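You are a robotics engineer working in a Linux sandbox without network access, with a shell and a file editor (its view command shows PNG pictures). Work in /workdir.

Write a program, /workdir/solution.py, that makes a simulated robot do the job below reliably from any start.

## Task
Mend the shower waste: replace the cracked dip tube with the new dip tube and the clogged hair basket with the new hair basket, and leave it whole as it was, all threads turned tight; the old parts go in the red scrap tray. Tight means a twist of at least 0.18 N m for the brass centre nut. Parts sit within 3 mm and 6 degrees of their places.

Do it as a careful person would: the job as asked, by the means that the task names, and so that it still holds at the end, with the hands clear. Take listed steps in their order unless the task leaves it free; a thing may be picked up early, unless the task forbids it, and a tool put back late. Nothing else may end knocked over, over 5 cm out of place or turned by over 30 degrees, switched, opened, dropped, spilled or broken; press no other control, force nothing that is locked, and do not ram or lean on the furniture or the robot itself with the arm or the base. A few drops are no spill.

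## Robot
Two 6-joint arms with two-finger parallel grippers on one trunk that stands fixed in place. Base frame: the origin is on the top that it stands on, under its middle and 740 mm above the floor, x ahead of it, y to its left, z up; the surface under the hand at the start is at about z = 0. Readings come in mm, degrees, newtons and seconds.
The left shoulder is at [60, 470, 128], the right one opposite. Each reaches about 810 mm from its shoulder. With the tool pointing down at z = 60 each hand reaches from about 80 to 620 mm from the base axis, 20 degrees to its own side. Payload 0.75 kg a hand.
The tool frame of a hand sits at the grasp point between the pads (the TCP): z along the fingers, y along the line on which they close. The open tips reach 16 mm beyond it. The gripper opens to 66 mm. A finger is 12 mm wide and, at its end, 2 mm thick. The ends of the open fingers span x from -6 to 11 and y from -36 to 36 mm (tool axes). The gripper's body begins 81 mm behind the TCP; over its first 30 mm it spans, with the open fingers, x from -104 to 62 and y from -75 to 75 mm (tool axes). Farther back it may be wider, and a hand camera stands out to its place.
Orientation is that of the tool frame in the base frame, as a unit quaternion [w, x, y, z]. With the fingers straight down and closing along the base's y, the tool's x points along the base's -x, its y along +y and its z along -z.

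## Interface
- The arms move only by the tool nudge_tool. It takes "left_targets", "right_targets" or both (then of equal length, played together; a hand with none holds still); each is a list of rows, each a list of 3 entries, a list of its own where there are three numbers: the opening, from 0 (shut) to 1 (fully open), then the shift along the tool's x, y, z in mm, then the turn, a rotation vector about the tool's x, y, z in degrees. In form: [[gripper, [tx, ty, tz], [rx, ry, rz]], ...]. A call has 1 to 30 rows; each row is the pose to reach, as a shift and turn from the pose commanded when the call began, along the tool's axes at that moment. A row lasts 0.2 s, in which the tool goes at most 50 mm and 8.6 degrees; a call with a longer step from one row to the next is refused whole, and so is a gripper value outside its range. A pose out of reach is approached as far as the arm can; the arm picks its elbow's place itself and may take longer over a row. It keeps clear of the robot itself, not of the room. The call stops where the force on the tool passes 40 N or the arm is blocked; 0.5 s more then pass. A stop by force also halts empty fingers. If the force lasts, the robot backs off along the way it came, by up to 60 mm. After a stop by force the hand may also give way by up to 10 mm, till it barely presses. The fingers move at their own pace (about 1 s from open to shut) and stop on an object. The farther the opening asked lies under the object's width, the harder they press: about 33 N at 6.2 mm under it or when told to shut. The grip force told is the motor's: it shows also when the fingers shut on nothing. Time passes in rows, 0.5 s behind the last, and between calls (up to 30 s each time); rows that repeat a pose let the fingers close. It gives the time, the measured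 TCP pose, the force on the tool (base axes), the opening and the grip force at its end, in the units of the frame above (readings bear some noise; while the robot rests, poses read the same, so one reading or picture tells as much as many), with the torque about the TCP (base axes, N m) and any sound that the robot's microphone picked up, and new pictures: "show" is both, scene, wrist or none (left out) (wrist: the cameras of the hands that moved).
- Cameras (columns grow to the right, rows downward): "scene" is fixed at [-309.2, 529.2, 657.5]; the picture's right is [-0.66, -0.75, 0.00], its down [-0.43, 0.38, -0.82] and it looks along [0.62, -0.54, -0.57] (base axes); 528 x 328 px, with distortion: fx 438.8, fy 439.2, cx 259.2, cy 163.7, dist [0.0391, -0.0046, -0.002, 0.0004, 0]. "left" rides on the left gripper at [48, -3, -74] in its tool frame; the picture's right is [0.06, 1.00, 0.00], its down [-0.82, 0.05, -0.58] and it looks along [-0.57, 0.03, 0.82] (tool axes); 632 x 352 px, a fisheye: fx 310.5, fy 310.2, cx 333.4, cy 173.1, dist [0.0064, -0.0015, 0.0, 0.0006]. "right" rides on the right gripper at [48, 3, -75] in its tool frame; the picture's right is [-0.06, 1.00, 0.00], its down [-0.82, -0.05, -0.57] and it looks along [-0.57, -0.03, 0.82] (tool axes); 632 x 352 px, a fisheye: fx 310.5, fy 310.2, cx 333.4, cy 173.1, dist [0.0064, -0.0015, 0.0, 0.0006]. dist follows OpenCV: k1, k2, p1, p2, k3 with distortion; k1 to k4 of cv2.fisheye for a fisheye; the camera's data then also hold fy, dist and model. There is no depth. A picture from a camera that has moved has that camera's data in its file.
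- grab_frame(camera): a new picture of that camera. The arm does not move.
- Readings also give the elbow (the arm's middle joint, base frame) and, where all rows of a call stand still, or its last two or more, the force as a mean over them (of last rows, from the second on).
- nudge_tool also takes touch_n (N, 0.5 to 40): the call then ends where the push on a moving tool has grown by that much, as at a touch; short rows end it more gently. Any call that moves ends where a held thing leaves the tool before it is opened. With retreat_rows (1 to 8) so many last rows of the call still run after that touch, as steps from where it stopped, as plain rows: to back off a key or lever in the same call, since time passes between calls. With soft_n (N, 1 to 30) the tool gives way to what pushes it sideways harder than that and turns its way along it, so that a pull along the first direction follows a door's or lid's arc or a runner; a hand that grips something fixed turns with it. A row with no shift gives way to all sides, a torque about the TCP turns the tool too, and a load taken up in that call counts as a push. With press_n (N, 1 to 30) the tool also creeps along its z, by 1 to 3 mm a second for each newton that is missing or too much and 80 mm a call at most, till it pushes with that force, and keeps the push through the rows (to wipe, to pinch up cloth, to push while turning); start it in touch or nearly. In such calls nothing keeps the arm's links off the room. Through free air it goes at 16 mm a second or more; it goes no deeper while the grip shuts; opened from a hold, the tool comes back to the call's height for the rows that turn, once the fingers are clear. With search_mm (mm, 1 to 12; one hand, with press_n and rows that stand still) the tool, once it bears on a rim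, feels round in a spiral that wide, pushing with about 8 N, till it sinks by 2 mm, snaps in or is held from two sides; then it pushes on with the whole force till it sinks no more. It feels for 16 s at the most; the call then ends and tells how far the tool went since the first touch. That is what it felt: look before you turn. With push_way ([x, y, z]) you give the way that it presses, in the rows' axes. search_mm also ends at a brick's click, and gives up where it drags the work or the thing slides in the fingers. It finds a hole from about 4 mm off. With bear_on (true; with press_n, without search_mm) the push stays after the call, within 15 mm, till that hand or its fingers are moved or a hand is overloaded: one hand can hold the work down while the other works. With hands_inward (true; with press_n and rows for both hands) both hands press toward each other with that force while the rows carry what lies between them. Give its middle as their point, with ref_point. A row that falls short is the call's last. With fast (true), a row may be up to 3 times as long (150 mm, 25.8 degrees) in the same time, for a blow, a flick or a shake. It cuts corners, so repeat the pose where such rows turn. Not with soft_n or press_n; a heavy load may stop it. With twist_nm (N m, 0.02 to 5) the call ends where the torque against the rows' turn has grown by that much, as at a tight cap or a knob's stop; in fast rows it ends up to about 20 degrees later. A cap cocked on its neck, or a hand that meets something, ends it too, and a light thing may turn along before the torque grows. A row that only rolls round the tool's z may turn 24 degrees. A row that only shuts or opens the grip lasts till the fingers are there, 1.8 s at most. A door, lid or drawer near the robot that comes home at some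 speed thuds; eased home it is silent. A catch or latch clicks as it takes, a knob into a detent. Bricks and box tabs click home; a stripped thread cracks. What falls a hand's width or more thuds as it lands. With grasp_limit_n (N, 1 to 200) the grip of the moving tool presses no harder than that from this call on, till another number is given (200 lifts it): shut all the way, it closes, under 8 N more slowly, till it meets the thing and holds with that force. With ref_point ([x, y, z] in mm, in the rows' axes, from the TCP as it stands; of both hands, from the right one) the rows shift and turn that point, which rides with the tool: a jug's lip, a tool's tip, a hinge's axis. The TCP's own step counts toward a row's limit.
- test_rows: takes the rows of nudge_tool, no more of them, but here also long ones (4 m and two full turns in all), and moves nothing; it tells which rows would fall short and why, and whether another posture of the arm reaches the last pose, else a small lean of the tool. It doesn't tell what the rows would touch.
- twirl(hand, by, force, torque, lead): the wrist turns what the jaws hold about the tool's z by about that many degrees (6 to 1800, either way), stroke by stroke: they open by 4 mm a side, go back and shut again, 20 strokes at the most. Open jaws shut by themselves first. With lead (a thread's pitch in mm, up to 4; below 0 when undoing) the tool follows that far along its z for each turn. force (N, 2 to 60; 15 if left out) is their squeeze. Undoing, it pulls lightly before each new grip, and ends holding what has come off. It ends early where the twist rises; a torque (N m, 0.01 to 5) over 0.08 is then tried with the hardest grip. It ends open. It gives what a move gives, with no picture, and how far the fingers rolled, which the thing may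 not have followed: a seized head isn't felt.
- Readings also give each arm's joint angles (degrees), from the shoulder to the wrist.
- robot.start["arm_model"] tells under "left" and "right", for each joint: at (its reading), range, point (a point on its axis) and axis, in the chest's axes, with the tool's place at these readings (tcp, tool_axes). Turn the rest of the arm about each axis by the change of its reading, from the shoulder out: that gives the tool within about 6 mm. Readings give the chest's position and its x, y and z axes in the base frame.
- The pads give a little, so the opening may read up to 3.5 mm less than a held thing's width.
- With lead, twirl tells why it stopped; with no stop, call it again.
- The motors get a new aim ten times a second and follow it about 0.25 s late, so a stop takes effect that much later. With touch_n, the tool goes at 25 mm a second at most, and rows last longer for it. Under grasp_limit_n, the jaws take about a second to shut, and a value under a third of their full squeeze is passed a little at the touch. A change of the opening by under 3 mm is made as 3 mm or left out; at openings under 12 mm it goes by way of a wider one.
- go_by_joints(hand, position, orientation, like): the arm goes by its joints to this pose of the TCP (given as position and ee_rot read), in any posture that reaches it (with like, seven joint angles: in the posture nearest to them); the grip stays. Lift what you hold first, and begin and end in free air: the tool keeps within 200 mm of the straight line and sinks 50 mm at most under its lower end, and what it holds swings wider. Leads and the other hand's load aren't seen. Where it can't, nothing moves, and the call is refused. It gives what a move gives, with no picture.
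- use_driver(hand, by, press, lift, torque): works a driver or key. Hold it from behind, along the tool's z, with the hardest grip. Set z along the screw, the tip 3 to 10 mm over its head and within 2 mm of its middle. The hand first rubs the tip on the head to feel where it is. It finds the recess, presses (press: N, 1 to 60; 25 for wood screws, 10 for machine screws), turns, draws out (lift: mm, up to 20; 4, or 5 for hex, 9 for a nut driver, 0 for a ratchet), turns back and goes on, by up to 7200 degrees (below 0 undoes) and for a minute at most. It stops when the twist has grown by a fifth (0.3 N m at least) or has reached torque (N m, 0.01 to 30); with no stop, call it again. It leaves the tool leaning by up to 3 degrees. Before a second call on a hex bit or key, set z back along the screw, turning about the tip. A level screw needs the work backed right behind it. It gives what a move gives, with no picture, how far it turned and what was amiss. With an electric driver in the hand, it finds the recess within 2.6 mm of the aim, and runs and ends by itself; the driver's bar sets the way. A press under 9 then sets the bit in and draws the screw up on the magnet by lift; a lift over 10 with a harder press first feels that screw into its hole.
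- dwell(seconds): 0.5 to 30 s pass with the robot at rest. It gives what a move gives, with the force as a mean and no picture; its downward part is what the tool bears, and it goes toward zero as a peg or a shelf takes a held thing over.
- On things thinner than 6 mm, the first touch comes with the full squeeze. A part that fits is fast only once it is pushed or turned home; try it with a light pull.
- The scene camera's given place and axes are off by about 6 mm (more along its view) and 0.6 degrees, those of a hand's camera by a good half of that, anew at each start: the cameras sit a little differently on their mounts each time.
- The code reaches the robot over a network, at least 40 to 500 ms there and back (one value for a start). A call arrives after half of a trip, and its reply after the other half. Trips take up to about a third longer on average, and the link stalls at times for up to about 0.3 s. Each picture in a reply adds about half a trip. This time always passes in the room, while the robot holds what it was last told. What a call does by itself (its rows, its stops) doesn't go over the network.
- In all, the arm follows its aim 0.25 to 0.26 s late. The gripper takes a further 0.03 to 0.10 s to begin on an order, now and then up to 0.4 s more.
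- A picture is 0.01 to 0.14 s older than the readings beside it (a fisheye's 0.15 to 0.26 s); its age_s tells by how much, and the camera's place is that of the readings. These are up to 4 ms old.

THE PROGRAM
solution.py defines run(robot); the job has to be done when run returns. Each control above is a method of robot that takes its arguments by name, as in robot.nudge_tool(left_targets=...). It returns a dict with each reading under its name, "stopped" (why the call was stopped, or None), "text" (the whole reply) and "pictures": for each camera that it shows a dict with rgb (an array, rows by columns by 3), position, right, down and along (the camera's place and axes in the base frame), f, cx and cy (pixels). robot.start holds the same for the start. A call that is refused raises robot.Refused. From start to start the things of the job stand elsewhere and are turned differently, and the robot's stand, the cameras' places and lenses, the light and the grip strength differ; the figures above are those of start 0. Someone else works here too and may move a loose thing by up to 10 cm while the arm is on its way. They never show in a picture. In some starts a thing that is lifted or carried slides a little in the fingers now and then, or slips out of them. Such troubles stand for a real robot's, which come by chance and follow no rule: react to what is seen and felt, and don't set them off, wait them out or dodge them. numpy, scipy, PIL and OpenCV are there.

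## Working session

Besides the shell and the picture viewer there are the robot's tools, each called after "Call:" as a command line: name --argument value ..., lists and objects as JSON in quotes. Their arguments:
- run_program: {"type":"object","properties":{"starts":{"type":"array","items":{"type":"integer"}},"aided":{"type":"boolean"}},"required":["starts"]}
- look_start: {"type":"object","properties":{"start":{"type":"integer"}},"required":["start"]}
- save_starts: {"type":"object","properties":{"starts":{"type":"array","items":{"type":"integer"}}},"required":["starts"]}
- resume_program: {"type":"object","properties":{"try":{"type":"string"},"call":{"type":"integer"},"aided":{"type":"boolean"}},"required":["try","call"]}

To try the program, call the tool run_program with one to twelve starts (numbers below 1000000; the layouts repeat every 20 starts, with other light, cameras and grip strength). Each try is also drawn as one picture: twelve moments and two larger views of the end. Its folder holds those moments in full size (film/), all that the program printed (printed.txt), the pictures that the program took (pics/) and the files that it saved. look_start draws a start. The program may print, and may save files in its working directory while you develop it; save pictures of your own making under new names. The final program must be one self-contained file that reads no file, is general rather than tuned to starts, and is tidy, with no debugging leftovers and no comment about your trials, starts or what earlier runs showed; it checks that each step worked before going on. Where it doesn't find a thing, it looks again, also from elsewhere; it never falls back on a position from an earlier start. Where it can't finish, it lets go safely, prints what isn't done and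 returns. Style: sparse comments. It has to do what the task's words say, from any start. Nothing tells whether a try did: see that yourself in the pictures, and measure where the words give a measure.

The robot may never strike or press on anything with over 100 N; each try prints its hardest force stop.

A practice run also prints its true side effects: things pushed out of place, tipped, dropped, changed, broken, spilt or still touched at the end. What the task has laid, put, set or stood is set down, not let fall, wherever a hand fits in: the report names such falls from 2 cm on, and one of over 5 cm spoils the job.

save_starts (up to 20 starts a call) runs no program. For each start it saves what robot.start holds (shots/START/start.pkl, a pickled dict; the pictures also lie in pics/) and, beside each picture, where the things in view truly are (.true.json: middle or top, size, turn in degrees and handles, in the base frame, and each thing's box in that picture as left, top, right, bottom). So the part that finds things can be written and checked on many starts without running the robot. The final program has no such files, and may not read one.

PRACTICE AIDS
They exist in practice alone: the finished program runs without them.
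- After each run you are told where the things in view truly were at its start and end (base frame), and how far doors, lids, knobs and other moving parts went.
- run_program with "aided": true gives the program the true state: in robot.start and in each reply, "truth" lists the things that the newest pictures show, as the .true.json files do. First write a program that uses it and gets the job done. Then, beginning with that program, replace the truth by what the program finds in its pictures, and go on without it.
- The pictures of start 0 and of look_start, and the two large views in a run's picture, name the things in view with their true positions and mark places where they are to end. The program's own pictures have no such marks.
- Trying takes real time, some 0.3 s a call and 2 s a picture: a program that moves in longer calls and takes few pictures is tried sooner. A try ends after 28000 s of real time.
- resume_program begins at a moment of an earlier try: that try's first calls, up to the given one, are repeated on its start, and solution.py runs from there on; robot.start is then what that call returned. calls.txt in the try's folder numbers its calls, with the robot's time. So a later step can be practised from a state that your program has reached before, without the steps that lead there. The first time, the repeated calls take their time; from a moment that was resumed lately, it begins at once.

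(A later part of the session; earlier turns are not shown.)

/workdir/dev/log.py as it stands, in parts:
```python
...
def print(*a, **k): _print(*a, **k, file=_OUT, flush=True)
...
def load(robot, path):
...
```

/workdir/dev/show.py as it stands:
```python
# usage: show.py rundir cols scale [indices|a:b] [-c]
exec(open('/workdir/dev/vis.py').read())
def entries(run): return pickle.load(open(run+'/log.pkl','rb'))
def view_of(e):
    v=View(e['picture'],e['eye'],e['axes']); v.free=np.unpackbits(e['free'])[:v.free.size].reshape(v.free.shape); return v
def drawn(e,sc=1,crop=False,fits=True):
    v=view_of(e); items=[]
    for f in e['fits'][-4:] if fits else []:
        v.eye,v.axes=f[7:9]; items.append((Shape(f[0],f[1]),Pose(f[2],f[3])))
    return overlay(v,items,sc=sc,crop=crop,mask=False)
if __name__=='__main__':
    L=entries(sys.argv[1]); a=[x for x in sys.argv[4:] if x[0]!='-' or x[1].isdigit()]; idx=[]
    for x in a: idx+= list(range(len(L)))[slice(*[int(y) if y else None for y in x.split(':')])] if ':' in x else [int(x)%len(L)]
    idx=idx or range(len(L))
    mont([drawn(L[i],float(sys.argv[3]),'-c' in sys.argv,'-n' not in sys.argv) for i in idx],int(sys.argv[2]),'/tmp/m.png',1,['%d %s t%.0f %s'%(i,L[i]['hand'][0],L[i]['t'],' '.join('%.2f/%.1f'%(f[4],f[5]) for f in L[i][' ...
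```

```bash
cd /workdir; cat runs/036_start4/dev.txt; python3 dev/show.py runs/036_start4 2 1.2 2 3 11 12 -n
```

```text
--- r 55.0 read r 55.2 t 0.9 z 83.5 tilt 55.3 | seen r 54.8 t 0.2 z 84.3 (0.50/0.42) [-0.3, -0.3, 2.1]
   F3 read r 55.8 t 0.2 z 77.0 tilt 55.0 | seen r 56.1 t -0.4 z 77.5 (0.50/0.41) [-3.0, 7.4, 11.9]
   F10 read r 56.1 t 0.5 z 76.5 tilt 54.5 [-1.5, 1.8, 20.5]
   F18 read r 56.8 t 0.8 z 76.1 tilt 54.0 | seen r 56.9 t -0.6 z 76.8 (0.50/0.41) [4.0, -7.4, 25.5]
--- r 57.5 read r 58.4 t 0.5 z 81.4 tilt 55.3 | seen r 57.9 t -0.6 z 81.9 (0.49/0.42) [-1.3, 2.4, 1.6]
   F3 read r 59.1 t 1.3 z 74.5 tilt 54.4 | seen r 59.0 t -0.0 z 75.0 (0.48/0.41) [-0.2, 1.0, 8.2]
   F10 read r 59.6 t 1.3 z 74.3 tilt 54.2 [2.2, -4.9, 15.2]
   F18 read r 60.7 t 1.3 z 73.8 tilt 53.6 | seen r 60.3 t 0.6 z 74.9 (0.49/0.40) [4.3, -7.0, 25.1]
--- r 59.0 read r 59.8 t 0.9 z 83.5 tilt 55.0 | seen r 59.4 t 0.4 z 83.6 (0.50/0.42) [1.1, -1.3, -2.9]
   F3 read r 60.5 t 1.1 z 74.5 tilt 54.6 | seen r 60.4 t -0.5 z 75.3 (0.49/0.40) [-0.3, 2.4, 7.8]
   F10 read r 60.7 t 1.3 z 74.2 tilt 54.3 [2.4, -4.5, 15.8]
   F18 read r 61.3 t 1.7 z 74.0 tilt 53.6 | seen r 61.1 t 0.1 z 74.8 (0.50/0.41) [2.9, -5.2, 25.6]
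--- r 60.5 read r 60.9 t 0.8 z 81.5 tilt 54.8 | seen r 60.4 t 0.1 z 81.7 (0.51/0.42) [-1.0, 2.1, -1.1]
   F3 read r 61.7 t -0.0 z 74.5 tilt 54.6 | seen r 61.4 t -1.0 z 75.1 (0.49/0.41) [-0.9, 1.7, 7.8]
   F10 read r 61.9 t 0.1 z 74.2 tilt 54.4 [0.7, -1.3, 17.4]
   F18 read r 63.7 t 0.1 z 73.9 tilt 53.6 | seen r 63.2 t 0.0 z 74.6 (0.48/0.41) [0.6, 0.3, 28.5]
--- r 62.0 read r 62.2 t 1.6 z 83.3 tilt 55.3 | seen r 61.7 t 0.5 z 83.7 (0.52/0.42) [1.6, -2.6, -1.4]
   F3 read r 63.5 t 1.2 z 74.6 tilt 54.7 | seen r 63.2 t 0.2 z 74.9 (0.46/0.41) [-1.4, 1.3, 8.4]
   F10 read r 74.3 t 0.8 z 51.7 tilt 50.4 [0.3, 0.1, 1.6]
--- r 63.5 read r 64.3 t 0.7 z 81.8 tilt 54.9 | seen r 63.7 t 1.1 z 81.8 (0.50/0.42) [-2.7, 3.2, 0.5]
   F3 read r 65.9 t 1.1 z 72.4 tilt 54.4 | seen r 65.7 t 0.1 z 73.0 (0.45/0.41) [-0.1, -0.2, 1.9]
```

View /tmp/m.png

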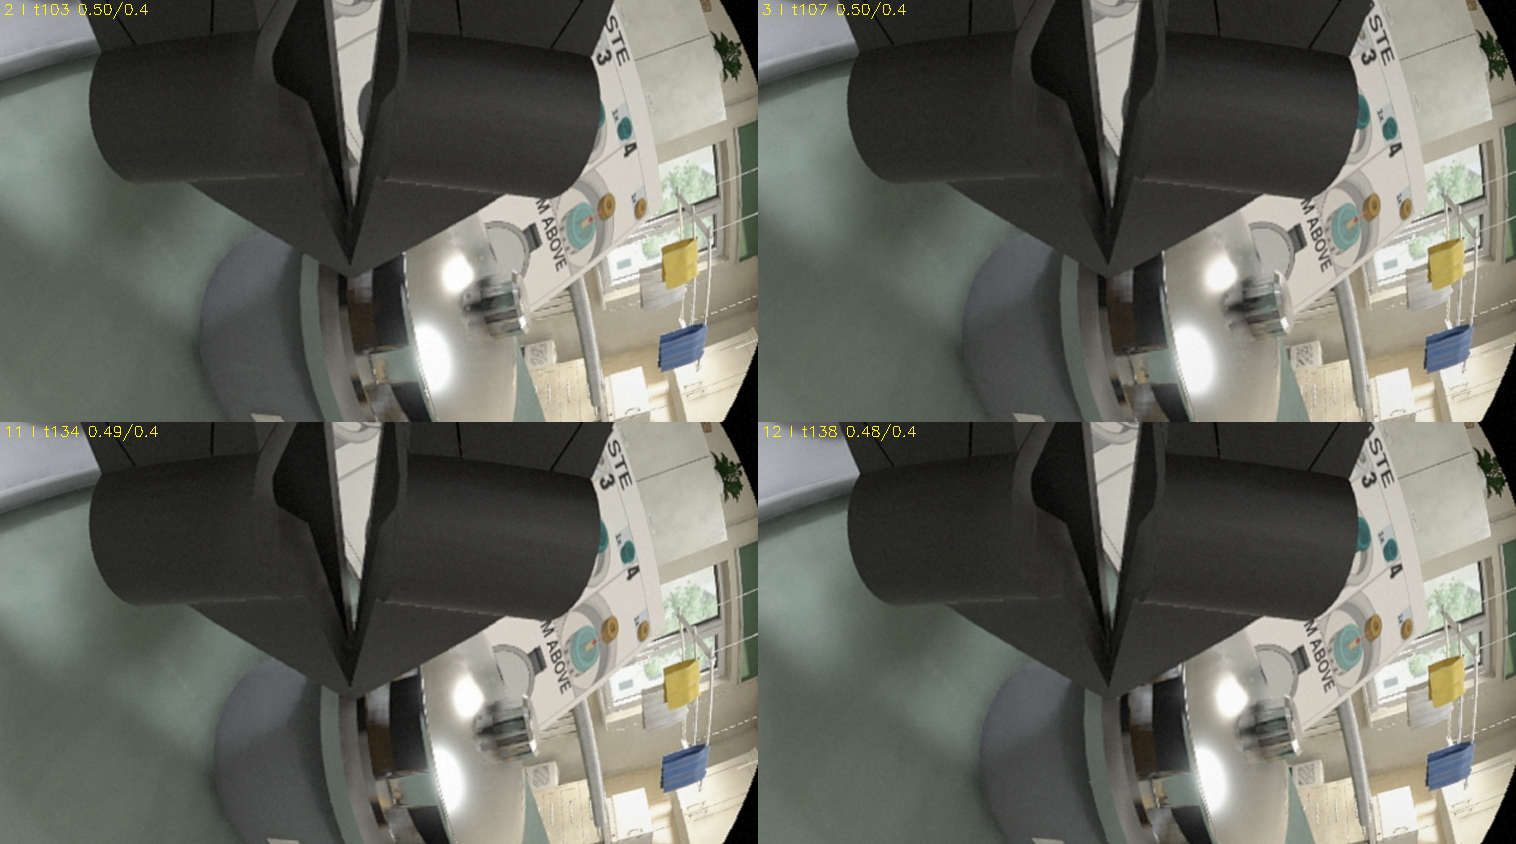

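```bash
cd /workdir; cat > dev/ls.py <<'E'
# usage: ls.py run t0 t1 [names...] : looks and moves in a time window
import sys,pickle,numpy as np
np.set_printoptions(precision=1,suppress=True,linewidth=200)
r=sys.argv[1]; t0,t1=map(float,sys.argv[2:4]); names=sys.argv[4:]
L=pickle.load(open(r+'/log.pkl','rb')); M=pickle.load(open(r+'/moves.pkl','rb')); out=[]
for i,e in enumerate(L):
    if t0<=e['t']<=t1:
        s='look %d %s w%.1f '%(i,e['hand'][0],e['width'])+' | '.join('%s tilt%.1f %.2f/%.2f'%(f[2],np.degrees(np.arccos(f[3][2])),f[4],f[5]) for f in e['fits'][-3:])
        for t in e['truth'] or []:
            if 'centre' in t and any(n in t['name'] for n in names): s+='\n        T %s %s tilt %s z%s'%(t['name'],t['centre'],t['tilt'],t['foot_top_z'])
        out.append((e['t'],s))
for m in M:
    if t0<=m[1]<=t1: out.append((m[1],'  move %s %s'%(m[0][0],m[5])))
for t,s in sorted(out): print('%.0f'%t,s)
E
python3 dev/ls.py runs/035_start3 316 345 clogged cracked body; python3 dev/ls.py runs/035_start2 450 470 'new dip'; grep -v '^     T' runs/035_start2/printed.txt | grep -v '^  File\|^    ' | head -40
```

```text
316   move l [149.7 321.7 221.3]
321   move r [314.6  37.3 131. ]
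323   move r [315.4  38.9 128.9]
324 look 29 r w65.7 [325.6  58.7  -0.5] tilt0.1 0.86/0.56
        T shower waste body [334.0, 53.0, 45.0] tilt 0 z[0.0, 89.0]
        T cracked dip tube [325.0, 58.0, 42.0] tilt 0 z[18.0, 66.0]
        T clogged hair basket [325.0, 59.0, 60.0] tilt 0 z[45.0, 75.0]
326   move r [327.3  56.6 108.3]
327   move r [326.2  57.8  96.5]
328   move r [325.3  58.3  84.1]
329 look 30 r w65.7 [325.2  59.   45.2] tilt0.3 0.72/1.00
        T shower waste body [334.0, 53.0, 45.0] tilt 0 z[0.0, 89.0]
        T cracked dip tube [325.0, 58.0, 42.0] tilt 0 z[18.0, 66.0]
        T clogged hair basket [325.0, 59.0, 60.0] tilt 0 z[45.0, 75.0]
332   move r [323.9  56.9  89.1]
333 look 31 r w46.7 [325.7  59.7  55.9] tilt0.5 0.71/0.80 | [325.5  59.3  -0.2] tilt0.3 0.76/0.40
        T shower waste body [334.0, 53.0, 45.0] tilt 0 z[0.0, 89.0]
        T cracked dip tube [325.0, 59.0, 53.0] tilt 0 z[28.0, 77.0]
        T clogged hair basket [325.0, 59.0, 71.0] tilt 0 z[56.0, 86.0]
335   move r [323.8  56.5 104.1]
336   move r [324.   57.  125.7]
338   move r [322.8  58.4 144.5]
342   move r [ 262.4 -277.4  161.1]
343 look 32 r w46.7 [ 265.2 -273.7  127.2] tilt6.2 0.72/0.81
        T shower waste body [332.0, 49.0, 45.0] tilt 0 z[0.0, 89.0]
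        T cracked dip tube [267.0, -273.0, 124.0] tilt 8 z[92.0, 156.0]
        T clogged hair basket [266.0, -275.0, 142.0] tilt 7 z[123.0, 161.0]
451   move l [113.6 155.6 142.2]
452   move l [113.1 154.3  95.5]
453 look 54 l w65.6 [117.6 141.7  -0.9] tilt0.3 0.68/0.94
        T new dip tube [118.0, 148.0, 24.0] tilt 0 z[0.0, 48.0]
455   move l [113.  155.2 138.2]
457   move l [116.8 146.  141.8]
459   move l [117.8 146.2  79.7]
460   move l [116.5 145.6  70.7]
461   move l [117.1 144.9  56.4]
462   move l [116.7 146.2  56.3]
463 look 55 l w65.6 [118.6 142.6   0.5] tilt0.5 0.56/0.89
        T new dip tube [119.0, 149.0, 24.0] tilt 0 z[0.0, 48.0]
467   move l [114.3 147.6 101.6]
[s1.pkl call 34]
34 t82 open_cover 
37 t89 hold_down left
47 t106 take right cover
  ! 55 116.0 right heard: pop
59 t127 park right
[s2.pkl call 68]
68 t141 undo_nut 
nut at 76.19701458319525
121 t258 park right
[s3.pkl call 130]
130 t274 scrap clogged basket
133 t280 take right clogged basket
tray (array([ 296., -352.,    4.]), np.float64(3.0)) (array([ 296., -344.,    4.]), np.float64(3.0))
[s4.pkl call 154]
154 t310 scrap cracked tube
157 t316 take right cracked tube
tray (array([ 296., -344.,    4.]), np.float64(3.0)) (array([ 276., -340.,    4.]), np.float64(3.0))
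[s5.pkl call 178]
178 t346 fit_spare new tube
183 t356 take left new tube
196 t375 insert left new tube
199 t381 park left
LOST

[s5.pkl call 214]
214 t402 fit_spare new tube
218 t408 take left new tube
224 t416 insert left new tube
227 t421 park left
LOST

[s5.pkl call 242]
242 t445 fit_spare new tube
246 t453 take left new tube
  ! 255 466.9 left stopped in row 5 (left hand): the held thing left the tool; the commanded pose is now the measured one
LOST
```

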